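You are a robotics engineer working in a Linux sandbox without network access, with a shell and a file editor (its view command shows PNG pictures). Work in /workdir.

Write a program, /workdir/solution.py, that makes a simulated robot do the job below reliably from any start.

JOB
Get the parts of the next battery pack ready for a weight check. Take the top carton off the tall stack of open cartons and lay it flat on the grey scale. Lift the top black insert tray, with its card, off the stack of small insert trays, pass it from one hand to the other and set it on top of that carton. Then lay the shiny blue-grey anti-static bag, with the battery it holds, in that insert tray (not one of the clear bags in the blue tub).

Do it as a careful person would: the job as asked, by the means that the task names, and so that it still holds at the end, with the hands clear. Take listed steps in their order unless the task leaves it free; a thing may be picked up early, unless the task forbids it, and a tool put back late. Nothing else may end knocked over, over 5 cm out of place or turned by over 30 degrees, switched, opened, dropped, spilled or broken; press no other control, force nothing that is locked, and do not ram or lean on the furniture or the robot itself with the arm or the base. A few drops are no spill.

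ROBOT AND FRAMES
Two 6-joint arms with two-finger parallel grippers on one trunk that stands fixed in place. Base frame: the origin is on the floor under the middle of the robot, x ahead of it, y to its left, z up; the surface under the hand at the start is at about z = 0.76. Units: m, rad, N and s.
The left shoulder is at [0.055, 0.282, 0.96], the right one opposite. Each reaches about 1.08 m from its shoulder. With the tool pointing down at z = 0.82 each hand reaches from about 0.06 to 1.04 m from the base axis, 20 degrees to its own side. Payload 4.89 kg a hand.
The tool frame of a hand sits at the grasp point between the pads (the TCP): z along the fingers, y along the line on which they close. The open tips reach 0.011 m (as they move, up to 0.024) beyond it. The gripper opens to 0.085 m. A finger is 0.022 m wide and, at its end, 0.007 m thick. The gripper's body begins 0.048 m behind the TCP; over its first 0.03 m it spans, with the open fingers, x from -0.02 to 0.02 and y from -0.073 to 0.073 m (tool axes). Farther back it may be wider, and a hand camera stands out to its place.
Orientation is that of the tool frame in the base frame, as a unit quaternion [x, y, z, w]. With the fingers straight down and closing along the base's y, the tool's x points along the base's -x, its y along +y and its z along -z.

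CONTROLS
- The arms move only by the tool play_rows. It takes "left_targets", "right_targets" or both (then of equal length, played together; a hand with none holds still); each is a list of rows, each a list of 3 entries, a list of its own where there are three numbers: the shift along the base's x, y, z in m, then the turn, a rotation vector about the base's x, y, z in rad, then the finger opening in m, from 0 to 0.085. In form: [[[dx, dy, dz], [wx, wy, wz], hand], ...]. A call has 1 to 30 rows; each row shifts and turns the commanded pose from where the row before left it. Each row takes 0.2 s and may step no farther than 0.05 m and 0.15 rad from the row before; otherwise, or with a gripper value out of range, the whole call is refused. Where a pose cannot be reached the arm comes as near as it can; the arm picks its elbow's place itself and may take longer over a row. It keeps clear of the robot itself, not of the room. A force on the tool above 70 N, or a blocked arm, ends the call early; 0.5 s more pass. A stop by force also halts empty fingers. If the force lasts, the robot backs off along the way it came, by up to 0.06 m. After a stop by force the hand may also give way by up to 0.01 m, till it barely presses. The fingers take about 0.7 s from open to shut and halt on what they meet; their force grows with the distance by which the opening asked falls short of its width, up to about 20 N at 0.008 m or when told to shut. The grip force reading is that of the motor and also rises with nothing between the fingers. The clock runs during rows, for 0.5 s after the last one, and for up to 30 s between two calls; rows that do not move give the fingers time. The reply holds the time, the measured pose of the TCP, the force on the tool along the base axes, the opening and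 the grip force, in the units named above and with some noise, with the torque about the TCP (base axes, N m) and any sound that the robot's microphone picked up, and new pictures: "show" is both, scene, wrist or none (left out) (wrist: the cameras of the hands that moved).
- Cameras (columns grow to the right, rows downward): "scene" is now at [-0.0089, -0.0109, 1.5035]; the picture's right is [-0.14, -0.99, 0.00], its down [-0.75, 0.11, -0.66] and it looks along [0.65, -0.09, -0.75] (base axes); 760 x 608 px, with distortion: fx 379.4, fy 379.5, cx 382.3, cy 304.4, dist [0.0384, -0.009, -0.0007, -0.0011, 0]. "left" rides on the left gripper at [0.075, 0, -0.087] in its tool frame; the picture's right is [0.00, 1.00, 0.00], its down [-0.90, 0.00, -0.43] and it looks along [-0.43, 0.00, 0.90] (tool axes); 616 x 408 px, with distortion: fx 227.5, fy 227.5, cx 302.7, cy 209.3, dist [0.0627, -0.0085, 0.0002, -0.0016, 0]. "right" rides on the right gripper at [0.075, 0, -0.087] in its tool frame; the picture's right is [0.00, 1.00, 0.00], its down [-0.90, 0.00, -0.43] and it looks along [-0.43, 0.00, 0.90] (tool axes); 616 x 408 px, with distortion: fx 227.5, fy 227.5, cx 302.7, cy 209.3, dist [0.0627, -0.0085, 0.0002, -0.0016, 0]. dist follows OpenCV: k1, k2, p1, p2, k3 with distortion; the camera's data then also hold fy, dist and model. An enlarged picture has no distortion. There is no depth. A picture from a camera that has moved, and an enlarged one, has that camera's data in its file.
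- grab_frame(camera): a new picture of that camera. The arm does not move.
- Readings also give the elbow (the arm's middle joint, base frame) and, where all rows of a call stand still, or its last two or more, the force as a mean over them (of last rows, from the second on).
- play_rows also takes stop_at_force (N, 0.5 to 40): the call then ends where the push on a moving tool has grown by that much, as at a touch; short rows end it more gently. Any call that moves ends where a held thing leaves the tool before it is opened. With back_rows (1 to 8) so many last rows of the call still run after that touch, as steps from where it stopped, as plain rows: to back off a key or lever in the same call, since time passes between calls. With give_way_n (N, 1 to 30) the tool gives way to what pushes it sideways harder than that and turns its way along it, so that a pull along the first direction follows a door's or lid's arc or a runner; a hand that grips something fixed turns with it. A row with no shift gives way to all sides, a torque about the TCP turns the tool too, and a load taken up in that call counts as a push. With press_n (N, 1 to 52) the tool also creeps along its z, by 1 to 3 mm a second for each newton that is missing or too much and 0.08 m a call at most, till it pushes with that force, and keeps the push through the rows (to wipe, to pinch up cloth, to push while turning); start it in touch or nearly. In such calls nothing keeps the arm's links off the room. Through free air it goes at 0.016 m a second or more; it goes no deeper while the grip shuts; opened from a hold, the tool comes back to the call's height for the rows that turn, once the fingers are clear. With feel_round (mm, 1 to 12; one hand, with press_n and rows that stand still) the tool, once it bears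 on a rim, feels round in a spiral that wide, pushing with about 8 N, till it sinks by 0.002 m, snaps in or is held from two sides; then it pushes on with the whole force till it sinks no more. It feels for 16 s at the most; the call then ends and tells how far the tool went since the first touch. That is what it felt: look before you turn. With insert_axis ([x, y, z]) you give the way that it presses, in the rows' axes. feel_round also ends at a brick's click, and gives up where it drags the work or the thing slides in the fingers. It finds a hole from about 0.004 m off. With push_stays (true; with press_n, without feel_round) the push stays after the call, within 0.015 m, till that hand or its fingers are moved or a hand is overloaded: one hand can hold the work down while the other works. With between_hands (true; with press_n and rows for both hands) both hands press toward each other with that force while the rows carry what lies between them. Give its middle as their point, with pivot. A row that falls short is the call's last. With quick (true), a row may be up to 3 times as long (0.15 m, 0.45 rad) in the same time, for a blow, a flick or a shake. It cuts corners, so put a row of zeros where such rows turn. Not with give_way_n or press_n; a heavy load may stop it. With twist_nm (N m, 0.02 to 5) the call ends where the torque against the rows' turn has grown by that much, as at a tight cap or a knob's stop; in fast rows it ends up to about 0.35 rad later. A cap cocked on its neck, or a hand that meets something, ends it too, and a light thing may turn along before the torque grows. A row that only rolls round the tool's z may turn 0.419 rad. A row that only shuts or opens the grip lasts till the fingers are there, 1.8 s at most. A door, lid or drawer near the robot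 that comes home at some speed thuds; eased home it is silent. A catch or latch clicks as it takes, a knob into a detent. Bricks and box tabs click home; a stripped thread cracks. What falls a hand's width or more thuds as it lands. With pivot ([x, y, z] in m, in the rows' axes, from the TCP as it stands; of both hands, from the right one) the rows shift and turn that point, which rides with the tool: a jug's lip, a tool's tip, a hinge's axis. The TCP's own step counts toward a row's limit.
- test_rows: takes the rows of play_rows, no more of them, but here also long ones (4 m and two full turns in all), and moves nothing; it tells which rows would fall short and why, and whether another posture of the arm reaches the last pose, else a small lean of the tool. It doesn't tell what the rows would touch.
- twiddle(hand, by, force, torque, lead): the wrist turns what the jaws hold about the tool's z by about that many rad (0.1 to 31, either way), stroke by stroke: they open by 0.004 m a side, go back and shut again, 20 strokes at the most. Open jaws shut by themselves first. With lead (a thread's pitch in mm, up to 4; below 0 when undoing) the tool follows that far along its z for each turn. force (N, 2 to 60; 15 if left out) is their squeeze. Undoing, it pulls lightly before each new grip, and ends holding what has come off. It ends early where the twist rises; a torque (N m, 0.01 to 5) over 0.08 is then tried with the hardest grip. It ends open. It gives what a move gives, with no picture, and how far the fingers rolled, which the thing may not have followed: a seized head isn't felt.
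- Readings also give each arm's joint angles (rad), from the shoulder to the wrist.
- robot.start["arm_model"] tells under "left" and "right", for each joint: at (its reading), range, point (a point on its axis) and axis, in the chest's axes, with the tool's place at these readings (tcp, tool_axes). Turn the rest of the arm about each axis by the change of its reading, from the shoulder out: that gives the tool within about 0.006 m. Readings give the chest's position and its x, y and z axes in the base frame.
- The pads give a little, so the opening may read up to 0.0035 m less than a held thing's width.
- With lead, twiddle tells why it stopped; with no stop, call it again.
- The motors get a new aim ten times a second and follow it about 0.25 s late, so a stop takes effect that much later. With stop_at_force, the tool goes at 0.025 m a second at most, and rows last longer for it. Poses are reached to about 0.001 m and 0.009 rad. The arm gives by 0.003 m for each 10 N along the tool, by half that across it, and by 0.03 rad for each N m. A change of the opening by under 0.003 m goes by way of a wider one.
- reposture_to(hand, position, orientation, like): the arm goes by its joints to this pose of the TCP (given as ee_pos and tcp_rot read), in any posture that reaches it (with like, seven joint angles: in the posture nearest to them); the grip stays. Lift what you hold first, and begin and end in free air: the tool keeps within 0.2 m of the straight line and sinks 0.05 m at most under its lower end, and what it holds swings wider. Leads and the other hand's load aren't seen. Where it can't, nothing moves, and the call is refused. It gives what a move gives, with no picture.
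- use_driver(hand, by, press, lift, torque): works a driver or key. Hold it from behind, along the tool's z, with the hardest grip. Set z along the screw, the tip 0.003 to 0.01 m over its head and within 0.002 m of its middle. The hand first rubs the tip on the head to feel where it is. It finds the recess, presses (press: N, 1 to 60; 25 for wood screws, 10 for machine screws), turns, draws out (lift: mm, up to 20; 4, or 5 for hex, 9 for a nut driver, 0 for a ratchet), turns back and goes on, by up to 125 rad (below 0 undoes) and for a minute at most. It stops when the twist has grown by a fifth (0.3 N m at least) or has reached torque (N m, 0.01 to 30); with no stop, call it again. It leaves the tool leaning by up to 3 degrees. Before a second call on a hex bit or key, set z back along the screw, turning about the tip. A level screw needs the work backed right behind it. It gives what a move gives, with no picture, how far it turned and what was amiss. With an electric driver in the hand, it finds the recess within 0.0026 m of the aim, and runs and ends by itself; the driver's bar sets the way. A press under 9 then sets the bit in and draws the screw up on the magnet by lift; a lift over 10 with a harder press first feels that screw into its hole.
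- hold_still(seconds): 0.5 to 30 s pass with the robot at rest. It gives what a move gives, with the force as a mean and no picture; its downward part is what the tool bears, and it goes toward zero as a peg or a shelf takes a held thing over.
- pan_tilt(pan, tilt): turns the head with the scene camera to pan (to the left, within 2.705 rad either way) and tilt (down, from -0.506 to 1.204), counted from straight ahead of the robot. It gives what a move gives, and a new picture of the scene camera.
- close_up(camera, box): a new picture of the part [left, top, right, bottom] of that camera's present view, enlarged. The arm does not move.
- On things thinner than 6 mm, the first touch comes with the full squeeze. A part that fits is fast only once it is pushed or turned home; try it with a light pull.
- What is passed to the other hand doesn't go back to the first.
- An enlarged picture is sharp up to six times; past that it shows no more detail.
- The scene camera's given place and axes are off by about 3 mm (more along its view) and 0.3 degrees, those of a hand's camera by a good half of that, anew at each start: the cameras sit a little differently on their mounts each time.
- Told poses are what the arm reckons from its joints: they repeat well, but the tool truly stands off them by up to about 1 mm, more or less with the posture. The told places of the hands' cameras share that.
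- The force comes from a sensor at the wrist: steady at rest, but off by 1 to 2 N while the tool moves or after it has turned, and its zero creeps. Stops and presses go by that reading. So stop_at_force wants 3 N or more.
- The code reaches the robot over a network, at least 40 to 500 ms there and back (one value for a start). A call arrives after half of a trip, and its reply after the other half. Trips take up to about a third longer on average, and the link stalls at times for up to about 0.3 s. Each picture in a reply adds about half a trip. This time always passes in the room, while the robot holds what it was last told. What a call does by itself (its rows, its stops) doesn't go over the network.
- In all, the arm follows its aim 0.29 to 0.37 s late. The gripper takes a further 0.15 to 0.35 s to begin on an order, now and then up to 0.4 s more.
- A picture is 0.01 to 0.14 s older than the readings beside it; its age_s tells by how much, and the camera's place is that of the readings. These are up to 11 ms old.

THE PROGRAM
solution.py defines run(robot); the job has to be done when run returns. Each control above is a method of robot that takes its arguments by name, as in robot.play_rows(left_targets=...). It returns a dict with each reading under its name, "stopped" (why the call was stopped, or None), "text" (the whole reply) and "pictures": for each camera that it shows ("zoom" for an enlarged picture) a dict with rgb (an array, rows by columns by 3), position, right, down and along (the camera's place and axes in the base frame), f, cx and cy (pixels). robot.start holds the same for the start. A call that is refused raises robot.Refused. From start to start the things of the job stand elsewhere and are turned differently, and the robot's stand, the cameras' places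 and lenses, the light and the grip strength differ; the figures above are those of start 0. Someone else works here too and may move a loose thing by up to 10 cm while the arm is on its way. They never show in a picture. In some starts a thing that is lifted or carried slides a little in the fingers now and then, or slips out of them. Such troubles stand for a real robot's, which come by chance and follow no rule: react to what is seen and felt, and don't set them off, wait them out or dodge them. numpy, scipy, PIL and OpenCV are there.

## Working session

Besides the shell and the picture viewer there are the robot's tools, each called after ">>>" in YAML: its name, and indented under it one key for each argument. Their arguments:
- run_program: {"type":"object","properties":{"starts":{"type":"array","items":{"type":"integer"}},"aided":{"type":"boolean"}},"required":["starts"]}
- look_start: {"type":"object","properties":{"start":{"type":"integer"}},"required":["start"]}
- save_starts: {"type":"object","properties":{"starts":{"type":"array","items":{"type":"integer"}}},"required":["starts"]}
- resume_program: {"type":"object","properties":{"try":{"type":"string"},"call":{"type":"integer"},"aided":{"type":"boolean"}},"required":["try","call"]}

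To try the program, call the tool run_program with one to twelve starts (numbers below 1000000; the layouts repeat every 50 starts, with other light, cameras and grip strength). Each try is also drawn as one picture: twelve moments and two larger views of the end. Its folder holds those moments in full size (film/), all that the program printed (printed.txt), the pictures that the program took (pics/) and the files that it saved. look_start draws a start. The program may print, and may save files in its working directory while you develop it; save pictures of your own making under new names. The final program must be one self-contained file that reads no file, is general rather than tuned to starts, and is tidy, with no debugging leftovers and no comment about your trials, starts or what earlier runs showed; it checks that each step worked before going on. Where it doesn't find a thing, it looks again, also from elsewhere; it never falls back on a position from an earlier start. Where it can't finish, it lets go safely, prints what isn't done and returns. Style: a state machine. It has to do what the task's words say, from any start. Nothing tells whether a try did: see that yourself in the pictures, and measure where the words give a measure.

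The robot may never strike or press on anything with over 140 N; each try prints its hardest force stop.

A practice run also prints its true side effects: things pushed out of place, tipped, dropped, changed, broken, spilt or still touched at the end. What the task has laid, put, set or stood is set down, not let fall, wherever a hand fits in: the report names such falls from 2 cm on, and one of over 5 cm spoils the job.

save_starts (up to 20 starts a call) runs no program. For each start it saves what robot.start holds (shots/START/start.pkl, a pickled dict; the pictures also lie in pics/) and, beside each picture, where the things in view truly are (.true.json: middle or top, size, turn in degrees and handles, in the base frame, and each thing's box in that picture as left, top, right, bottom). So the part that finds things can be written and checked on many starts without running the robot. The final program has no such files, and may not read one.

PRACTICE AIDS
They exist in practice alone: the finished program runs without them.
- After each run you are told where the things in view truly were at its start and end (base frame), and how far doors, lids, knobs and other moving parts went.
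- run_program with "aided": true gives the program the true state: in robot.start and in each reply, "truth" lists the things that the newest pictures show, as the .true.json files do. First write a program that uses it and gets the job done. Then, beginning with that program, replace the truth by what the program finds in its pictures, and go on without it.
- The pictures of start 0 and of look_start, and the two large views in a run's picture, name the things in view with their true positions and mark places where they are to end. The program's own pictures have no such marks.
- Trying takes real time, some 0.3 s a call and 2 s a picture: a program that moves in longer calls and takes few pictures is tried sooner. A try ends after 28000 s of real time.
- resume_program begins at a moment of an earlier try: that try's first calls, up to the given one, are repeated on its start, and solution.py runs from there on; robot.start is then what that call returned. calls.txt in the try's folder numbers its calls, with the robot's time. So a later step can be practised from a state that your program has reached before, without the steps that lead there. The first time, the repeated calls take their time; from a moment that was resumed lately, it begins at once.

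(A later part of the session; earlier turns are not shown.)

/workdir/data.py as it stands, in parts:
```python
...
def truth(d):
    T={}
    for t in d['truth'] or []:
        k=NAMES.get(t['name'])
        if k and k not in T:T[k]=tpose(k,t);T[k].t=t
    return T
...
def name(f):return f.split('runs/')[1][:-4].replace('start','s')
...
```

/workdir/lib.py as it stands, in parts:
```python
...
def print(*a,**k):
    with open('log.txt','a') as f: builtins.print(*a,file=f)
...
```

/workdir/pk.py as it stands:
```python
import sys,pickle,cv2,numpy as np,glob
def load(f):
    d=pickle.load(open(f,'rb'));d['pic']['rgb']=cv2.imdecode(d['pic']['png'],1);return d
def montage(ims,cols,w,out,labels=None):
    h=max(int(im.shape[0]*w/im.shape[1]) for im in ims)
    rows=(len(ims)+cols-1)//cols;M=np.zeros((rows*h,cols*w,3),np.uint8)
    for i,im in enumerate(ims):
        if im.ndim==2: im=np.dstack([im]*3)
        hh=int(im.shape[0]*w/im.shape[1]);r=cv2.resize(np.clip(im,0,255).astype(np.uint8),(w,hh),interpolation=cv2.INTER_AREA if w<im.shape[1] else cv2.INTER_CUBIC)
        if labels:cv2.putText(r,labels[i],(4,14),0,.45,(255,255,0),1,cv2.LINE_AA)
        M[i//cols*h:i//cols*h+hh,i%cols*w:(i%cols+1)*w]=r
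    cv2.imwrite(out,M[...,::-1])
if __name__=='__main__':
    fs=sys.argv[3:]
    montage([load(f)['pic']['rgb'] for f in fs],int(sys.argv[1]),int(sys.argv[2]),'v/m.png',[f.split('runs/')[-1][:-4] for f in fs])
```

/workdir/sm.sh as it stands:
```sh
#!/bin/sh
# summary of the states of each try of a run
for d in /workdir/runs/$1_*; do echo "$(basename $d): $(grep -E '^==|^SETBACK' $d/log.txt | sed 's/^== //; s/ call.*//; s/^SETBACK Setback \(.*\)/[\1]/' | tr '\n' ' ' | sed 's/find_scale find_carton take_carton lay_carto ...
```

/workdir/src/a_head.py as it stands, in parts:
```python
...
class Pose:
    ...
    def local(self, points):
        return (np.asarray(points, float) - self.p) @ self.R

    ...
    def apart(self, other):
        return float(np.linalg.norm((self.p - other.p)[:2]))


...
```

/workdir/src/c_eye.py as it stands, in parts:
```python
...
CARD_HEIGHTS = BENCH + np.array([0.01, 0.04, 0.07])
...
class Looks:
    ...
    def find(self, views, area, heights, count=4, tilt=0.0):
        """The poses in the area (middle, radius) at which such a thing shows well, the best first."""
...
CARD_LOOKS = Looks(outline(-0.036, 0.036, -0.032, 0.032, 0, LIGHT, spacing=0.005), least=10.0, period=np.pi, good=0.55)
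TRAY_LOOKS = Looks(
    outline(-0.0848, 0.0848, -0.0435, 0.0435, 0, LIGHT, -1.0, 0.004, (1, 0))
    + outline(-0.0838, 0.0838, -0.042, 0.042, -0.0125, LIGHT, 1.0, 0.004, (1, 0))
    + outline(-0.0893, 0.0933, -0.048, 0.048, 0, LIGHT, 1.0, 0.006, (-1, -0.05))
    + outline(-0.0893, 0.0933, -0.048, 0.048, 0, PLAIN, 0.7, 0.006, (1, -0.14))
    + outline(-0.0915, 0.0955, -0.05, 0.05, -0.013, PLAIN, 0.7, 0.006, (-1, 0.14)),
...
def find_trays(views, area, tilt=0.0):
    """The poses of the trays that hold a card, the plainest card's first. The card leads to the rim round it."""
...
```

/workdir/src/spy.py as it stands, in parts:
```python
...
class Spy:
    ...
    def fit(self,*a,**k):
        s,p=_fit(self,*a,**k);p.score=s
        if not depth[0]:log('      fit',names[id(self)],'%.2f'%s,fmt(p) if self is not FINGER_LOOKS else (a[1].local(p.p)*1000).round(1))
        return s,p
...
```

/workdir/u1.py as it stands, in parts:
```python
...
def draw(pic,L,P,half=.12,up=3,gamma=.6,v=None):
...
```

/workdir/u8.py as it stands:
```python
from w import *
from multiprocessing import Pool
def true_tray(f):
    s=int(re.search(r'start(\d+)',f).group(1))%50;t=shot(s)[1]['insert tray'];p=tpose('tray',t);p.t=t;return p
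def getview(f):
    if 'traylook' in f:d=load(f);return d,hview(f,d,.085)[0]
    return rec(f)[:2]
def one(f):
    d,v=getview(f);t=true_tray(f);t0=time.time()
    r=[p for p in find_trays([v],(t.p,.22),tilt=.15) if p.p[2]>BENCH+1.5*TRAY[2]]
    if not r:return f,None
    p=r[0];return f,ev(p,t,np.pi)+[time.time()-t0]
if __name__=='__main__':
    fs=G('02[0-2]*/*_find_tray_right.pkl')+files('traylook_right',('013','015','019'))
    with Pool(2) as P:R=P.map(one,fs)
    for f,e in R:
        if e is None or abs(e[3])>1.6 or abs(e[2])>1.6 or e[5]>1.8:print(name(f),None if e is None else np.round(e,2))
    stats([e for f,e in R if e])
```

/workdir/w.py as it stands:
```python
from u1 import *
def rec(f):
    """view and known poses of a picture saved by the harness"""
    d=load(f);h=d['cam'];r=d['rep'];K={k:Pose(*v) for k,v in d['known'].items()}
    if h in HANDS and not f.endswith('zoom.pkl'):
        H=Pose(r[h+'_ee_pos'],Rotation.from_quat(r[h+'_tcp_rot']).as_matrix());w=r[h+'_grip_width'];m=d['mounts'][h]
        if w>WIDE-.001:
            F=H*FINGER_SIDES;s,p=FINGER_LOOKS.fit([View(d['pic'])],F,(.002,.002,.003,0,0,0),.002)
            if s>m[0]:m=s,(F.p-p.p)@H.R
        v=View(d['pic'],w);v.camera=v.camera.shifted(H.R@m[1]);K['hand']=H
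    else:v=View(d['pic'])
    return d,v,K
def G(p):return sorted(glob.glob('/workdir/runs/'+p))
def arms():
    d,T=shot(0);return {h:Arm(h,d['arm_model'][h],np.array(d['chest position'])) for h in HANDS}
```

>>> run_program:
  starts: [20,50,51,52,53,54,55,57]
  aided: true

```text
start 20: the program ran to its end; ended at 269 s after 126 calls; force stops 0; side effects: none; picture: runs/025_start20/film.png
truly, at the start (base frame, m): battery carton middle [0.81, 0.302, 0.954], turned -90.0 degrees; check scale middle [0.636, -0.35, 0.769], turned 90.0 degrees; insert tray middle [0.927, -0.107, 0.807], turned -94.0 degrees; front filled anti-static bag middle [0.766, 0.031, 0.764]; insert top [0.927, -0.105, 0.803], turned -94.0 degrees; battery carton middle [0.84, 0.325, 0.934], turned -88.0 degrees; battery carton middle [0.835, 0.309, 0.913], turned -90.0 degrees; battery carton middle [0.838, 0.321, 0.893], turned -97.0 degrees
truly, at the end (base frame, m): battery carton middle [0.636, -0.354, 0.788], turned -138.0 degrees; check scale middle [0.636, -0.35, 0.769], turned 90.0 degrees; insert tray middle [0.637, -0.355, 0.805], turned -49.0 degrees; front filled anti-static bag middle [0.633, -0.343, 0.81]; insert top [0.636, -0.354, 0.801], turned -49.0 degrees
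truly, parts that move: dust flap turns from 0 (shut) to 150 (open) degrees: 89.3 at the start, 89.3 to 89.3 on the way, 89.3 at the end; carton lid turns from 0 (shut) to 175 (open) degrees: 81.9 at the start, 81.9 to 82.2 on the way, 82.2 at the end; dust flap turns from 0 (shut) to 150 (open) degrees: 77.2 at the start, 77.2 to 77.2 on the way, 77.2 at the end; tuck tongue turns from -20 (shut) to 90 (open) degrees: 75.4 at the start, 75.4 to 75.4 on the way, 75.4 at the end; dust flap turns from 0 (shut) to 150 (open) degrees: 77 at the start, 77 to 77 on the way, 77 at the end; dust flap turns from 0 (shut) to 150 (open) degrees: 89.3 at the start, 89.3 to 89.3 on the way, 89.3 at the end; dust flap turns from 0 (shut) to 150 (open) degrees: 89.3 at the start, 89.3 to 89.3 on the way, 89.3 at the end; dust flap turns from 0 (shut) to 150 (open) degrees: 77.2 at the start, 77.2 to 77.2 on the way, 77.2 at the end
[]
Setback in take_tray: the right hand got no proper hold of the tray
The job is done.

start 50: the program ran to its end; ended at 242 s after 119 calls; force stops 0; side effects: none; picture: runs/025_start50/film.png
truly, at the start (base frame, m): battery carton middle [0.76, 0.302, 0.954], turned -90.0 degrees; check scale middle [0.391, -0.257, 0.769], turned 29.0 degrees; insert tray middle [0.877, -0.107, 0.807], turned -94.0 degrees; front filled anti-static bag middle [0.716, 0.031, 0.764]; insert top [0.877, -0.105, 0.803], turned -94.0 degrees; battery carton middle [0.79, 0.325, 0.934], turned -88.0 degrees; battery carton middle [0.785, 0.309, 0.913], turned -90.0 degrees; check scale tare button middle [0.467, -0.286, 0.779], slid to -0.0 (shut 0.0, open 0.002); battery carton middle [0.788, 0.321, 0.893], turned -97.0 degrees; battery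 carton middle [0.792, 0.325, 0.872], turned -101.0 degrees
truly, at the end (base frame, m): battery carton middle [0.371, -0.254, 0.788], turned -158.0 degrees; check scale middle [0.391, -0.257, 0.769], turned 29.0 degrees; insert tray middle [0.372, -0.258, 0.805], turned -68.0 degrees; front filled anti-static bag middle [0.366, -0.247, 0.807]; insert top [0.371, -0.256, 0.801], turned -68.0 degrees
truly, parts that move: check scale tare button slides from 0 (shut) to 2 (open) mm: -0 at the start, -0 to -0 on the way, -0 at the end; dust flap turns from 0 (shut) to 150 (open) degrees: 89.3 at the start, 89.3 to 89.3 on the way, 89.3 at the end; carton lid turns from 0 (shut) to 175 (open) degrees: 81.9 at the start, 81.9 to 82.1 on the way, 82.1 at the end; dust flap turns from 0 (shut) to 150 (open) degrees: 77 at the start, 77 to 77 on the way, 77 at the end; tuck tongue turns from -20 (shut) to 90 (open) degrees: 75.4 at the start, 75.4 to 75.4 on the way, 75.4 at the end; dust flap turns from 0 (shut) to 150 (open) degrees: 77.2 at the start, 77.2 to 77.2 on the way, 77.2 at the end; tuck tongue turns from -20 (shut) to 90 (open) degrees: 78.8 at the start, 78.8 to 78.8 on the way, 78.8 at the end; tuck tongue turns from -20 (shut) to 90 (open) degrees: 75.4 at the start, 75.4 to 75.4 on the way, 75.4 at the end
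[['drop', 'set_tray', 2, 0.85], ['shift', 'take_carton', 'carton', (0.05, 0.07)]]
The job is done.

start 51: the program ran to its end; ended at 418 s after 212 calls; force stops 0; side effects: bagged battery was pushed out of place; picture: runs/025_start51/film.png
truly, at the start (base frame, m): battery carton middle [0.76, 0.302, 0.954], turned -90.0 degrees; check scale middle [0.387, -0.06, 0.769], turned 171.0 degrees; insert tray middle [0.877, -0.107, 0.807], turned -94.0 degrees; front filled anti-static bag middle [0.716, 0.031, 0.764]; insert top [0.877, -0.105, 0.803], turned -94.0 degrees; battery carton middle [0.79, 0.325, 0.934], turned -88.0 degrees; battery carton middle [0.785, 0.309, 0.913], turned -90.0 degrees; battery carton middle [0.788, 0.32, 0.893], turned -97.0 degrees; dust flap middle [0.869, 0.356, 0.955], turned to 89.3 degrees (shut 0.0, open 150.0); battery carton middle [0.792, 0.324, 0.872], turned -101.0 degrees; battery carton middle [0.788, 0.33, 0.852], turned -105.0 degrees; tuck tongue middle [0.884, 0.302, 0.95], turned to 75.4 degrees (shut -20.0, open 90.0); battery carton middle [0.814, 0.337, 0.831], turned -106.0 degrees; tuck tongue middle [0.914, 0.329, 0.928], turned to 78.8 degrees (shut -20.0, open 90.0); battery carton middle [0.811, 0.339, 0.811], turned -105.0 degrees; battery carton middle [0.8, 0.334, 0.791], turned -104.0 degrees
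truly, at the end (base frame, m): battery carton middle [0.405, -0.041, 0.79], turned -76.0 degrees; check scale middle [0.389, -0.065, 0.769], turned 175.0 degrees; insert tray middle [0.424, -0.037, 0.806], turned -171.0 degrees; front filled anti-static bag middle [0.551, 0.011, 0.771]; insert top [0.426, -0.037, 0.802], turned -171.0 degrees
truly, parts that move: dust flap turns from 0 (shut) to 150 (open) degrees: 89.3 at the start, 77.3 to 89.3 on the way, 89.3 at the end; tuck tongue turns from -20 (shut) to 90 (open) degrees: 75.4 at the start, 75.4 to 75.4 on the way, 75.4 at the end; tuck tongue turns from -20 (shut) to 90 (open) degrees: 78.8 at the start, 78.8 to 78.8 on the way, 78.8 at the end; check scale tare button slides from 0 (shut) to 2 (open) mm: -0 at the start, -0 to -0 on the way, -0 at the end; dust flap turns from 0 (shut) to 150 (open) degrees: 89.3 at the start, 89.3 to 89.3 on the way, 89.3 at the end; carton lid turns from 0 (shut) to 175 (open) degrees: 81.9 at the start, 70.5 to 143.7 on the way, 143.7 at the end; dust flap turns from 0 (shut) to 150 (open) degrees: 77.2 at the start, 77.2 to 77.2 on the way, 77.2 at the end; tuck tongue turns from -20 (shut) to 90 (open) degrees: 75.4 at the start, 55.1 to 91.2 on the way, 55.1 at the end
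[['drop', 'pass_tray', 1, 0.25], ['drop', 'lay_bag', 2, 0.5]]
Setback in pass_tray: the tray has slipped out of the fingers
Setback in lay_bag: the bag has slipped out of the fingers
Setback in take_bag: the right hand got no proper hold of the bag
Setback in take_bag: the bag has been moved
Setback in take_bag: the bag has been moved
Setback in take_bag: the bag has been moved
Setback in take_bag: the bag has been moved
Setback in take_bag: the bag has been moved
Not done: lay the anti-static bag in the insert tray.

start 52: the program ran to its end; ended at 296 s after 146 calls; force stops 0; side effects: none; picture: runs/025_start52/film.png
truly, at the start (base frame, m): battery carton middle [0.76, 0.202, 0.954], turned -90.0 degrees; check scale middle [0.444, -0.386, 0.769], turned 46.0 degrees; insert tray middle [0.877, -0.207, 0.807], turned -94.0 degrees; front filled anti-static bag middle [0.716, -0.069, 0.764]; insert top [0.877, -0.205, 0.803], turned -94.0 degrees; battery carton middle [0.79, 0.225, 0.934], turned -88.0 degrees; battery carton middle [0.785, 0.209, 0.913], turned -90.0 degrees; check scale tare button middle [0.525, -0.393, 0.779], slid to -0.0 (shut 0.0, open 0.002); battery carton middle [0.788, 0.221, 0.893], turned -97.0 degrees; battery carton middle [0.792, 0.225, 0.872], turned -101.0 degrees; battery carton middle [0.787, 0.23, 0.852], turned -105.0 degrees; tuck tongue middle [0.884, 0.202, 0.95], turned to 75.4 degrees (shut -20.0, open 90.0)
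truly, at the end (base frame, m): battery carton middle [0.444, -0.386, 0.788], turned -171.0 degrees; check scale middle [0.444, -0.386, 0.769], turned 46.0 degrees; insert tray middle [0.444, -0.388, 0.805], turned -81.0 degrees; front filled anti-static bag middle [0.443, -0.375, 0.807]; insert top [0.444, -0.386, 0.801], turned -81.0 degrees
truly, parts that move: check scale tare button slides from 0 (shut) to 2 (open) mm: -0 at the start, -0 to -0 on the way, -0 at the end; tuck tongue turns from -20 (shut) to 90 (open) degrees: 75.4 at the start, 75.4 to 75.4 on the way, 75.4 at the end; dust flap turns from 0 (shut) to 150 (open) degrees: 89.3 at the start, 89.3 to 89.3 on the way, 89.3 at the end; carton lid turns from 0 (shut) to 175 (open) degrees: 81.9 at the start, 81.9 to 82.1 on the way, 82.1 at the end; tuck tongue turns from -20 (shut) to 90 (open) degrees: 75.4 at the start, 75.4 to 75.4 on the way, 75.4 at the end; dust flap turns from 0 (shut) to 150 (open) degrees: 77 at the start, 77 to 77 on the way, 77 at the end; tuck tongue turns from -20 (shut) to 90 (open) degrees: 78.8 at the start, 78.8 to 78.8 on the way, 78.8 at the end; dust flap turns from 0 (shut) to 150 (open) degrees: 89.3 at the start, 89.3 to 89.3 on the way, 89.3 at the end
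[['drop', 'set_tray', 2, 0.85], ['shift', 'take_carton', 'carton', (0.05, 0.07)]]
Setback in set_tray: the tray has slipped out of the fingers
The job is done.

start 53: the program ran to its end; ended at 220 s after 123 calls; force stops 0; side effects: none; picture: runs/025_start53/film.png
truly, at the start (base frame, m): battery carton middle [0.76, 0.252, 0.954], turned -90.0 degrees; check scale middle [0.42, -0.171, 0.769], turned 165.0 degrees; insert tray middle [0.877, -0.157, 0.807], turned -94.0 degrees; front filled anti-static bag middle [0.716, -0.019, 0.764]; insert top [0.877, -0.155, 0.803], turned -94.0 degrees; battery carton middle [0.79, 0.275, 0.934], turned -88.0 degrees; check scale tare button middle [0.386, -0.097, 0.779], slid to -0.0 (shut 0.0, open 0.002); battery carton middle [0.785, 0.259, 0.913], turned -90.0 degrees; battery carton middle [0.788, 0.271, 0.893], turned -97.0 degrees; adhesive strip middle [0.741, -0.192, 0.762], its own corners [[0.714, -0.176, 0.762], [0.712, -0.206, 0.762], [0.768, -0.208, 0.762], [0.77, -0.178, 0.762]], 100% lying open; insert tray middle [0.753, -0.164, 0.767], turned -97.0 degrees; warranty card middle [0.757, -0.158, 0.763], its own corners [[0.783, -0.117, 0.763], [0.72, -0.126, 0.763], [0.73, -0.198, 0.763], [0.793, -0.189, 0.763]], 100% lying open; battery carton middle [0.792, 0.275, 0.872], turned -101.0 degrees; tuck tongue middle [0.884, 0.252, 0.95], turned to 75.4 degrees (shut -20.0, open 90.0); battery carton middle [0.787, 0.28, 0.852], turned -105.0 degrees
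truly, at the end (base frame, m): battery carton middle [0.424, -0.18, 0.788], turned -94.0 degrees; check scale middle [0.42, -0.171, 0.769], turned 165.0 degrees; insert tray middle [0.423, -0.18, 0.805], turned 176.0 degrees; front filled anti-static bag middle [0.414, -0.186, 0.808]; insert top [0.425, -0.18, 0.801], turned 176.0 degrees
truly, parts that move: check scale tare button slides from 0 (shut) to 2 (open) mm: -0 at the start, -0 to -0 on the way, -0 at the end; tuck tongue turns from -20 (shut) to 90 (open) degrees: 75.4 at the start, 75.4 to 75.4 on the way, 75.4 at the end; dust flap turns from 0 (shut) to 150 (open) degrees: 89.3 at the start, 89.3 to 89.3 on the way, 89.3 at the end; carton lid turns from 0 (shut) to 175 (open) degrees: 81.9 at the start, 81.9 to 82.6 on the way, 82.6 at the end; tuck tongue turns from -20 (shut) to 90 (open) degrees: 75.4 at the start, 75.4 to 75.4 on the way, 75.4 at the end; dust flap turns from 0 (shut) to 150 (open) degrees: 77 at the start, 77 to 77 on the way, 77 at the end; tuck tongue turns from -20 (shut) to 90 (open) degrees: 78.8 at the start, 78.8 to 78.8 on the way, 78.8 at the end; dust flap turns from 0 (shut) to 150 (open) degrees: 89.3 at the start, 89.3 to 89.3 on the way, 89.3 at the end
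[['drop', 'set_tray', 2, 0.85], ['shift', 'take_carton', 'carton', (0.05, 0.07)]]
The job is done.

start 54: the program ran to its end; ended at 291 s after 211 calls; force stops 0; side effects: none; picture: runs/025_start54/film.png
truly, at the start (base frame, m): battery carton middle [0.76, 0.252, 0.954], turned -90.0 degrees; check scale middle [0.426, -0.227, 0.769], turned -156.0 degrees; insert tray middle [0.877, -0.157, 0.807], turned -94.0 degrees; front filled anti-static bag middle [0.716, -0.019, 0.764]; insert top [0.877, -0.155, 0.803], turned -94.0 degrees; battery carton middle [0.79, 0.275, 0.934], turned -88.0 degrees; battery carton middle [0.785, 0.259, 0.913], turned -90.0 degrees; battery carton middle [0.788, 0.27, 0.893], turned -97.0 degrees; battery carton middle [0.792, 0.274, 0.872], turned -101.0 degrees; battery carton middle [0.787, 0.28, 0.852], turned -105.0 degrees; dust flap middle [0.868, 0.201, 0.955], turned to 77.2 degrees (shut 0.0, open 150.0); dust flap middle [0.869, 0.306, 0.955], turned to 89.3 degrees (shut 0.0, open 150.0); tuck tongue middle [0.884, 0.252, 0.95], turned to 75.4 degrees (shut -20.0, open 90.0); battery carton middle [0.814, 0.287, 0.831], turned -106.0 degrees
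truly, at the end (base frame, m): battery carton middle [0.429, -0.253, 0.788], turned -75.0 degrees; check scale middle [0.426, -0.227, 0.769], turned -156.0 degrees; insert tray middle [0.428, -0.254, 0.805], turned -166.0 degrees; front filled anti-static bag middle [0.418, -0.249, 0.809]; insert top [0.43, -0.253, 0.801], turned -166.0 degrees
truly, parts that move: dust flap turns from 0 (shut) to 150 (open) degrees: 77.2 at the start, 77.2 to 77.2 on the way, 77.2 at the end; dust flap turns from 0 (shut) to 150 (open) degrees: 89.3 at the start, 89.3 to 89.3 on the way, 89.3 at the end; tuck tongue turns from -20 (shut) to 90 (open) degrees: 75.4 at the start, 75.4 to 75.4 on the way, 75.4 at the end; carton lid turns from 0 (shut) to 175 (open) degrees: 81.9 at the start, 81.9 to 82.2 on the way, 82.2 at the end; dust flap turns from 0 (shut) to 150 (open) degrees: 77 at the start, 77 to 77 on the way, 77 at the end; tuck tongue turns from -20 (shut) to 90 (open) degrees: 75.4 at the start, 75.4 to 75.4 on the way, 75.4 at the end; tuck tongue turns from -20 (shut) to 90 (open) degrees: 78.8 at the start, 78.8 to 78.8 on the way, 78.8 at the end; dust flap turns from 0 (shut) to 150 (open) degrees: 89.3 at the start, 77.3 to 89.3 on the way, 77.3 at the end
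[['drop', 'set_tray', 2, 0.85], ['shift', 'take_carton', 'carton', (0.05, 0.07)]]
The job is done.

start 55: the program ran to its end; ended at 221 s after 119 calls; force stops 0; side effects: none; picture: runs/025_start55/film.png
truly, at the start (base frame, m): battery carton middle [0.76, 0.252, 0.954], turned -90.0 degrees; check scale middle [0.522, -0.358, 0.769], turned -82.0 degrees; insert tray middle [0.877, -0.157, 0.807], turned -94.0 degrees; front filled anti-static bag middle [0.716, -0.019, 0.764]; insert top [0.877, -0.155, 0.803], turned -94.0 degrees; battery carton middle [0.79, 0.275, 0.934], turned -88.0 degrees; battery carton middle [0.785, 0.259, 0.913], turned -90.0 degrees; battery carton middle [0.788, 0.27, 0.893], turned -97.0 degrees; battery carton middle [0.792, 0.274, 0.872], turned -101.0 degrees; battery carton middle [0.787, 0.28, 0.852], turned -105.0 degrees; tuck tongue middle [0.884, 0.252, 0.95], turned to 75.4 degrees (shut -20.0, open 90.0)
truly, at the end (base frame, m): battery carton middle [0.525, -0.364, 0.788], turned -119.0 degrees; check scale middle [0.522, -0.358, 0.769], turned -82.0 degrees; insert tray middle [0.527, -0.365, 0.805], turned -29.0 degrees; front filled anti-static bag middle [0.516, -0.359, 0.807]; insert top [0.525, -0.364, 0.801], turned -29.0 degrees
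truly, parts that move: tuck tongue turns from -20 (shut) to 90 (open) degrees: 75.4 at the start, 75.4 to 75.4 on the way, 75.4 at the end; dust flap turns from 0 (shut) to 150 (open) degrees: 89.3 at the start, 89.3 to 89.3 on the way, 89.3 at the end; carton lid turns from 0 (shut) to 175 (open) degrees: 81.9 at the start, 81.9 to 82.1 on the way, 82.1 at the end; dust flap turns from 0 (shut) to 150 (open) degrees: 77 at the start, 77 to 77 on the way, 77 at the end; tuck tongue turns from -20 (shut) to 90 (open) degrees: 75.4 at the start, 75.4 to 75.4 on the way, 75.4 at the end; tuck tongue turns from -20 (shut) to 90 (open) degrees: 78.8 at the start, 78.8 to 78.8 on the way, 78.8 at the end; dust flap turns from 0 (shut) to 150 (open) degrees: 89.3 at the start, 77.3 to 89.3 on the way, 77.3 at the end; check scale tare button slides from 0 (shut) to 2 (open) mm: -0 at the start, -0 to -0 on the way, -0 at the end
[['drop', 'set_tray', 2, 0.85], ['shift', 'take_carton', 'carton', (0.05, 0.07)]]
The job is done.

start 57: the program ran to its end; ended at 362 s after 216 calls; force stops 0; side effects: none; picture: runs/025_start57/film.png
truly, at the start (base frame, m): battery carton middle [0.76, 0.252, 0.954], turned -90.0 degrees; check scale middle [0.463, -0.352, 0.769], turned -166.0 degrees; insert tray middle [0.877, -0.157, 0.807], turned -94.0 degrees; front filled anti-static bag middle [0.716, -0.019, 0.764]; insert top [0.877, -0.155, 0.803], turned -94.0 degrees; check scale tare button middle [0.398, -0.304, 0.779], slid to -0.0 (shut 0.0, open 0.002); adhesive strip middle [0.741, -0.192, 0.762], its own corners [[0.714, -0.176, 0.762], [0.712, -0.206, 0.762], [0.768, -0.208, 0.762], [0.769, -0.178, 0.762]], 100% lying open; phone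 battery middle [0.762, -0.439, 0.821], turned 142.0 degrees
truly, at the end (base frame, m): battery carton middle [0.467, -0.368, 0.788], turned -78.0 degrees; check scale middle [0.463, -0.352, 0.769], turned -166.0 degrees; insert tray middle [0.465, -0.37, 0.805], turned -168.0 degrees; front filled anti-static bag middle [0.461, -0.38, 0.815]; insert top [0.467, -0.37, 0.801], turned -168.0 degrees
truly, parts that move: check scale tare button slides from 0 (shut) to 2 (open) mm: -0 at the start, -0 to -0 on the way, -0 at the end; dust flap turns from 0 (shut) to 150 (open) degrees: 89.3 at the start, 89.3 to 89.3 on the way, 89.3 at the end; carton lid turns from 0 (shut) to 175 (open) degrees: 81.9 at the start, 81.9 to 81.9 on the way, 81.9 at the end; tuck tongue turns from -20 (shut) to 90 (open) degrees: 75.4 at the start, 75.4 to 75.4 on the way, 75.4 at the end; dust flap turns from 0 (shut) to 150 (open) degrees: 77 at the start, 77 to 77 on the way, 77 at the end; carton lid turns from 0 (shut) to 175 (open) degrees: 80.4 at the start, 80.4 to 80.4 on the way, 80.4 at the end; carton lid turns from 0 (shut) to 175 (open) degrees: 81.9 at the start, 81.9 to 82.2 on the way, 82.2 at the end; dust flap turns from 0 (shut) to 150 (open) degrees: 89.3 at the start, 89.3 to 89.3 on the way, 89.3 at the end
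[['drop', 'take_tray', 1, 1.0], ['drop', 'take_bag', 2, 0.6]]
Setback in take_tray: the tray has slipped out of the fingers
Setback in take_bag: the bag has slipped out of the fingers
The job is done.
```

```bash
cd /workdir && ./sm.sh 025 | cut -c1-420; grep -h ASTRAY runs/025*/log.txt; cut -c1-150 runs/025_start20/log.txt | grep -v '   pic' | sed -n '/== find_tray/,/== pass_tray/p' | grep -v 'fit T'; echo;  cut -c1-150 runs/025_start51/log.txt | sed -n '/== lay_bag/,$p' | grep -v 'fit F' | head -90
```

```text
025_start20: CARTON find_tray take_tray [the right hand got no proper hold of the tray] recover TRAY BAG finish 
025_start50: find_scale find_carton SHIFT take_carton take_carton lay_carton check_carton TRAY BAG finish 
025_start51: CARTON find_tray take_tray pass_tray DROP (0.7532 -0.1062 0.8375 y-95.1 t0.3) [the tray has slipped out of the fingers] recover TRAY find_bag take_bag lay_bag DROP (0.5370 -0.0184 0.9232 y-173.8 t0.2) [the bag has slipped out of the fingers] recover find_bag take_bag [the right hand got no proper hold of the bag] recover find_bag take_bag [the bag has been moved] recover find_bag take_bag [the bag has be
025_start52: find_scale find_carton SHIFT take_carton take_carton lay_carton check_carton find_tray take_tray pass_tray set_tray DROP (0.4765 -0.3455 0.8341 y94.2 t0.2) [the tray has slipped out of the fingers] recover find_tray take_tray set_tray check_tray BAG finish 
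025_start53: find_scale find_carton SHIFT take_carton take_carton lay_carton check_carton TRAY BAG finish 
025_start54: find_scale find_carton SHIFT take_carton take_carton lay_carton check_carton TRAY BAG finish 
025_start55: find_scale find_carton SHIFT take_carton take_carton lay_carton check_carton TRAY BAG finish 
025_start57: CARTON find_tray take_tray DROP (0.8786 -0.1552 0.8369 y-94.4 t0.1) [the tray has slipped out of the fingers] recover TRAY find_bag take_bag DROP (0.6861 -0.0211 0.8264 y-174.8 t0.2) [the bag has slipped out of the fingers] recover BAG finish 
   ASTRAY left [ 0.1444 -0.0777 -0.3501] [-1.3348 -0.1771  0.5587]
   ASTRAY left [0.0204 0.27   0.3698] [ 1.1956 -0.3344 -0.1777]
   ASTRAY right [ 0.0003 -0.0007  0.0055] [-0.0022  0.0039 -0.0035]
   ASTRAY left [ 0.145  -0.0014 -0.35  ] [-1.333  -0.1848  0.5617]
   ASTRAY left [0.0204 0.2699 0.3698] [ 1.2007 -0.3344 -0.1803]
   ASTRAY right [ 0.0009 -0.0002  0.0057] [ 0.0021 -0.0019  0.0011]
   ASTRAY left [ 0.0913 -0.0719 -0.3498] [-1.3327 -0.1777  0.5561]
   ASTRAY left [0.0196 0.27   0.3705] [ 1.1974 -0.3377 -0.1803]
   ASTRAY right [-0.0001  0.0022  0.0053] [0.002  0.0001 0.0029]
   ASTRAY right [0.0009 0.0003 0.0024] [-0.0076  0.0033 -0.0011]
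   ASTRAY right [0.0047 0.0015 0.021 ] [-0.0135 -0.0079 -0.0094]
   ASTRAY right [-0.0022 -0.0012 -0.0004] [-0.0025 -0.0013 -0.0015]
   ASTRAY left [ 0.1483 -0.1083 -0.3501] [-1.3324 -0.193   0.5754]
   ASTRAY left [0.0205 0.27   0.37  ] [ 1.1956 -0.3386 -0.1807]
   ASTRAY right [0.0014 0.0011 0.0056] [ 0.004   0.0002 -0.0007]
   ASTRAY left [ 0.1485 -0.0559 -0.3499] [-1.3365 -0.1825  0.5664]
   ASTRAY left [0.0196 0.2703 0.3705] [ 1.1977 -0.3356 -0.1863]
   ASTRAY right [-0.0005 -0.0016  0.0019] [0.0025 0.0018 0.0013]
   ASTRAY left [0.0014 0.0007 0.0033] [ 0.003  -0.0002  0.0017]
   ASTRAY right [0.     0.0001 0.0056] [-0.0019 -0.0021 -0.0026]
   ASTRAY left [ 0.1434 -0.0526 -0.3497] [-1.3349 -0.1944  0.5748]
   ASTRAY left [0.0198 0.2696 0.3698] [ 1.197  -0.3362 -0.1812]
   ASTRAY right [0.0005 0.0005 0.0058] [-0.0061  0.0017  0.0014]
   ASTRAY left [ 0.1496 -0.0537 -0.3501] [-1.3332 -0.186   0.5669]
   ASTRAY left [0.0199 0.2697 0.37  ] [ 1.1941 -0.3332 -0.1841]
   ASTRAY right [ 0.0011 -0.0005  0.0056] [ 0.004   0.0002 -0.0022]
   ASTRAY left [ 0.0994 -0.1225 -0.3501] [-1.3362 -0.1814  0.5613]
   ASTRAY left [0.0199 0.27   0.37  ] [ 1.1967 -0.3368 -0.1785]
   ASTRAY right [0.0004 0.0004 0.0055] [0.0019 0.0021 0.001 ]
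   ASTRAY right [-0.0011  0.001   0.0055] [-0.002  -0.0002  0.0025]
   ASTRAY right [ 0.001  -0.0003  0.0031] [ 0.0024 -0.0037  0.    ]
== find_tray call 35
36 70.7 l [0.4801, 0.1499, 1.1002] F [-0.8, -2.5, -0.8] w 0.0848 
37 75.1 l* [0.5003, 0.4201, 1.47] F [1.1, -2.2, -1.4] w 0.0848 
   ASTRAY left [0.0204 0.27   0.3698] [ 1.1956 -0.3344 -0.1777]
39 77.7 l [0.4994, 0.4202, 1.4698] F [1.2, -2.9, -1.7] w 0.0848 
      find CARD 0.82 (0.6019 -0.4695 0.7830 y3.8 t0.0) 0.80 (0.9026 -0.0994 0.8404 y86.4 t0.0) 0.78 (0.7667 -0.1026 0.8128 y96.0 t0.0)
41 84.4 r [0.8892, -0.1047, 0.9619] F [-0.6, -1.6, -2.9] w 0.0853 
      fit FINGER 0.62 [-0.3 -0.8  1.6]
      find TRAYS 0.37 (0.9233 -0.1097 0.8203 y85.5 t0.9) 0.68 (0.8034 -0.1132 0.7733 y-97.5 t0.4)
== take_tray call 43
44 90.2 r [0.8739, -0.1662, 0.8658] F [-0.9, -0.7, -2.8] w 0.0208 
46 97.5 r [0.8745, -0.1667, 0.8361] F [-0.2, 0.1, 0.3] w 0.0208 
47 99.5 r [0.8745, -0.1666, 0.8372] F [-0.4, -0.3, 2.1] w 0.0 
      TRUE tray [0.925, -0.107, 0.807] -95.0 0
SETBACK Setback the right hand got no proper hold of the tray
== recover call 47
49 102.8 r [0.8745, -0.1665, 0.8375] F [-0.5, 0.0, 3.4] w 0.016 
      TRUE tray [0.932, -0.107, 0.807] -94.0 0
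50 104.9 r [0.8736, -0.1663, 0.8814] F [0.1, -0.3, -0.3] w 0.016 
      TRUE tray [0.933, -0.107, 0.807] -94.0 0
== find_tray call 50
51 107.6 r [0.9096, -0.1154, 0.9421] F [0.3, -0.5, 0.8] w 0.0853 
      fit FINGER 0.63 [-0.4 -0.6  1.2]
      find TRAYS 0.46 (0.9327 -0.1085 0.8147 y-94.4 t1.5) 0.70 (0.8039 -0.1135 0.7738 y-97.6 t0.6)
== take_tray call 53
54 113.1 r [0.8833, -0.1654, 0.8612] F [0.0, -0.1, 0.2] w 0.0213 
56 120.3 r [0.8838, -0.1655, 0.8301] F [-0.1, 0.0, 0.4] w 0.0208 
57 122.2 r [0.8838, -0.1655, 0.8302] F [0.1, -0.2, 0.4] w 0.0047 
      TRUE tray [0.934, -0.108, 0.807] -94.0 0
58 123.9 r [0.8838, -0.1655, 0.8302] F [0.1, 0.2, 0.4] w 0.0047 
      TRUE tray [0.934, -0.108, 0.807] -95.0 0
59 125.8 r [0.8846, -0.1658, 0.8527] F [0.3, 0.3, 0.0] w 0.0047 
      TRUE tray [0.935, -0.108, 0.83] -95.0 0
== pass_tray call 61

== lay_bag call 129
131 241.4 r [0.6881, 0.0268, 0.9071] F [0.2, -0.3, -1.7] w 0.0016 
      TRUE bag [0.727, 0.033, 0.862] None None
132 244.0 r [0.5369, -0.0184, 0.9477] F [0.0, -0.2, -0.9] w 0.0016 
      TRUE bag [0.57, -0.011, 0.898] None None
== DROP (0.5370 -0.0184 0.9232 y-173.8 t0.2)
133 246.2 r [0.5369, -0.0183, 0.9478] F [0.0, -0.2, -0.6] w 0.0176 
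      TRUE carton [0.391, -0.065, 0.788] -80.0 0
      TRUE tray [0.393, -0.066, 0.805] -171.0 0
      TRUE bag [0.546, 0.001, 0.771] None None
134 248.5 r [0.5369, -0.0183, 0.9478] F [-0.1, -0.4, -0.6] w 0.0 
135 249.7 r [0.5035, -0.0284, 0.9477] F [0.6, 0.0, -0.7] w 0.0 
SETBACK Setback the bag has slipped out of the fingers
== recover call 135
137 252.5 r [0.5036, -0.0284, 0.9476] F [0.8, -0.2, -0.7] w 0.016 
138 254.5 r [0.5033, -0.0285, 0.9929] F [0.7, -0.5, -1.0] w 0.016 
== find_bag call 138
139 258.4 r [0.5008, -0.4189, 1.47] F [1.9, 1.4, -2.0] w 0.0851 
   pic 32 scene
      mouth (0.5071 0.0262 0.7600 y158.1 t0.0)
141 264.8 r [0.5609, 0.0058, 0.8539] F [0.3, 0.2, -1.6] w 0.0851 
   pic 33 right
      mouth (0.4957 0.0177 0.7600 y161.0 t0.0)
== take_bag call 143
144 267.9 r [0.4967, 0.018, 0.822] F [-0.6, -0.6, 3.2] w 0.0851 
      TRUE carton [0.391, -0.065, 0.789] -80.0 0
      TRUE tray [0.393, -0.067, 0.805] -171.0 0
      TRUE carton [0.391, -0.065, 0.788] -80.0 0
      TRUE tray [0.393, -0.066, 0.805] -171.0 0
   ASTRAY right [0.0009 0.0003 0.0024] [-0.0076  0.0033 -0.0011]
   pic 34 right
      mouth (0.4964 0.0207 0.7600 y158.1 t0.0)
147 270.5 r [0.4966, 0.0185, 0.8093] F [2.1, 0.1, 2.3] w 0.0533 
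      TRUE carton [0.405, -0.029, 0.821] -78.0 23
      TRUE scale [0.389, -0.063, 0.769] 174.0 0
      TRUE tray [0.415, -0.025, 0.835] -170.0 23
      TRUE bag [0.548, 0.013, 0.771] None None
148 272.3 r [0.4993, 0.0184, 0.7973] F [5.8, 0.7, 19.6] w 0.0544 
      TRUE carton [0.418, -0.024, 0.832] -80.0 35
      TRUE scale [0.39, -0.064, 0.774] 174.0 3
      TRUE tray [0.431, -0.021, 0.843] -171.0 35
      TRUE bag [0.548, 0.013, 0.77] None None
149 273.6 r [0.5003, 0.0192, 0.7975] F [2.9, 1.7, 3.8] w 0.0533 STOP stopped in row 4 (right hand): the force on the tool changed by as much as was as
      TRUE carton [0.419, -0.021, 0.832] -81.0 36
      TRUE scale [0.39, -0.065, 0.769] 175.0 0
      TRUE tray [0.434, -0.018, 0.842] -173.0 36
      TRUE carton [0.419, -0.021, 0.833] -81.0 36
   ASTRAY right [0.0047 0.0015 0.021 ] [-0.0135 -0.0079 -0.0094]
151 276.9 r [0.5009, 0.0199, 0.7989] F [2.4, 2.9, 7.2] w 0.0403 
      TRUE carton [0.421, -0.027, 0.835] -79.0 38
      TRUE scale [0.389, -0.065, 0.769] 175.0 0
      TRUE tray [0.437, -0.024, 0.844] -172.0 38
      TRUE bag [0.547, 0.01, 0.77] None None
152 278.2 r [0.5009, 0.0199, 0.7989] F [2.4, 2.5, 6.7] w 0.0403 
SETBACK Setback the right hand got no proper hold of the bag
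== recover call 152
154 281.9 r [0.5014, 0.0205, 0.8004] F [1.8, 1.9, 2.6] w 0.0589 
      TRUE carton [0.419, -0.037, 0.824] -74.0 28
      TRUE tray [0.436, -0.032, 0.834] -170.0 28
      TRUE bag [0.55, 0.011, 0.77] None None
155 283.3 r [0.5014, 0.0205, 0.8004] F [1.9, 1.8, 2.4] w 0.0589 
156 285.3 r [0.4994, 0.0194, 0.8407] F [0.4, 0.5, -0.4] w 0.0563 
      TRUE carton [0.405, -0.041, 0.79] -76.0 1
      TRUE tray [0.423, -0.038, 0.806] -171.0 1
      TRUE bag [0.551, 0.01, 0.774] None None
== find_bag call 156
157 290.4 r [0.4995, -0.4198, 1.4685] F [2.1, 1.6, -0.6] w 0.0851 
   pic 35 scene
      mouth (0.5419 0.0457 0.7600 y132.3 t0.0)
159 297.6 r [0.5787, 0.0039, 0.8515] F [0.6, -1.5, 5.5] w 0.0851 
   pic 36 right
      mouth (0.4989 0.0448 0.7600 y145.8 t0.0)
== take_bag call 161
162 304.5 r [0.4974, 0.044, 0.8207] F [-1.0, 1.1, 4.5] w 0.086 
      TRUE carton [0.406, -0.04, 0.795] -75.0 5
      TRUE tray [0.424, -0.036, 0.81] -171.0 5
      TRUE bag [0.55, 0.01, 0.773] None None
      TRUE carton [0.406, -0.039, 0.798] -75.0 8
      TRUE tray [0.425, -0.035, 0.813] -171.0 8
      TRUE bag [0.55, 0.01, 0.772] None None
   pic 37 right
      mouth (0.5141 0.0462 0.7600 y139.0 t0.0)
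SETBACK Setback the bag has been moved
== recover call 164
166 308.2 r [0.497, 0.0439, 0.8201] F [-0.6, 0.9, 3.6] w 0.086 
167 310.2 r [0.497, 0.0438, 0.8638] F [0.1, 0.7, -0.6] w 0.0851 
      TRUE carton [0.405, -0.041, 0.79] -76.0 1
      TRUE tray [0.424, -0.037, 0.806] -171.0 1
      TRUE bag [0.551, 0.011, 0.771] None None
== find_bag call 167
```

```bash
cd /workdir && cat > u9.py <<'E'
from u8 import *
from pk import montage
ims=[];L=[]
for f in G('025*/1[23]_find_tray_right.pkl'):
    d,v=getview(f);t=truth(d)['tray']
    s,p=TRAY_LOOKS.fit([v],t,(.001,.001,.001,0,0,.01),.0015)
    c=[c for c in CARD_LOOKS.find([v],(t.p,.22),CARD_HEIGHTS,6,.15) if c.apart(t)<.05][0]
    r=[q for q in find_trays([v],(t.p,.22),.15) if q.p[2]>.78][0]
    print(name(f)[:10],np.round(ev(p,t),2),np.round(ev(r,t,np.pi),2),'card %.2f %.1f t%.1f'%(c.score,(c.p[2]-t.p[2])*1e3,np.degrees(c.tilt)),t.local(v.camera.p))
    if len(ims)<4:ims.append(draw(d['pic'],TRAY_LOOKS,p,.17,2,v=v));L.append(name(f)[:10])
montage(ims,2,640,'v/m.png',L)
E
python3 u9.py
```

```text
025_s20/12 [ 0.39 -1.97  0.37  0.16 -0.06  0.  ] [ 0.42 -0.84  0.16  1.48 -0.05  0.66] card 0.83 -8.8 t0.6 [ 0.082 -0.052  0.227]
025_s20/13 [ 0.46  0.8  -0.07  1.65 -0.43  0.  ] [ 0.46  1.55 -0.19  0.75 -0.43  1.46] card 0.84 -9.7 t1.0 [ 0.091 -0.038  0.208]
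025_s50/13 [ 0.53 -0.94  1.06  0.12 -0.41  0.  ] [ 0.54 -1.08  1.22  1.11 -0.58  0.8 ] card 0.83 -8.4 t0.8 [ 0.081 -0.031  0.205]
025_s51/12 [ 0.57 -2.1   0.16  0.02 -0.28  0.  ] [ 0.57 -2.2   0.17  0.27 -0.31  0.27] card 0.84 -9.6 t0.6 [ 0.079 -0.028  0.204]
025_s52/13 [ 0.41 -1.31  1.61  0.13 -0.08  0.  ] [0.37 0.01 1.38 1.79 0.82 0.3 ] card 0.82 -7.6 t1.3 [ 0.078 -0.046  0.217]
025_s53/13 [ 0.51 -2.19  0.37  0.04 -0.67  0.  ] [ 0.52 -2.29  0.29  0.41 -0.79  0.71] card 0.82 -8.3 t1.4 [ 0.081 -0.031  0.197]
025_s54/13 [ 0.42 -2.2   0.21  0.36  0.17  0.  ] [ 0.42 -2.32 -0.21  0.62  0.1   0.81] card 0.84 -9.0 t0.7 [ 0.071 -0.054  0.227]
025_s55/13 [ 0.49 -1.45  0.54  0.05 -0.3   0.  ] [ 0.5  -1.41  0.47 -0.21 -0.31  0.62] card 0.84 -9.5 t1.1 [ 0.076 -0.04   0.21 ]
025_s57/12 [ 0.56 -1.34  0.26  0.31 -0.39  0.  ] [ 0.56 -1.38  0.32  0.46 -0.42  0.21] card 0.84 -9.2 t0.7 [ 0.076 -0.028  0.202]
025_s57/13 [ 0.53  0.68  0.25  1.75 -0.9   0.  ] [ 0.54  0.46  0.35  1.63 -0.93  0.36] card 0.84 -8.6 t0.4 [ 0.085 -0.03   0.201]
```

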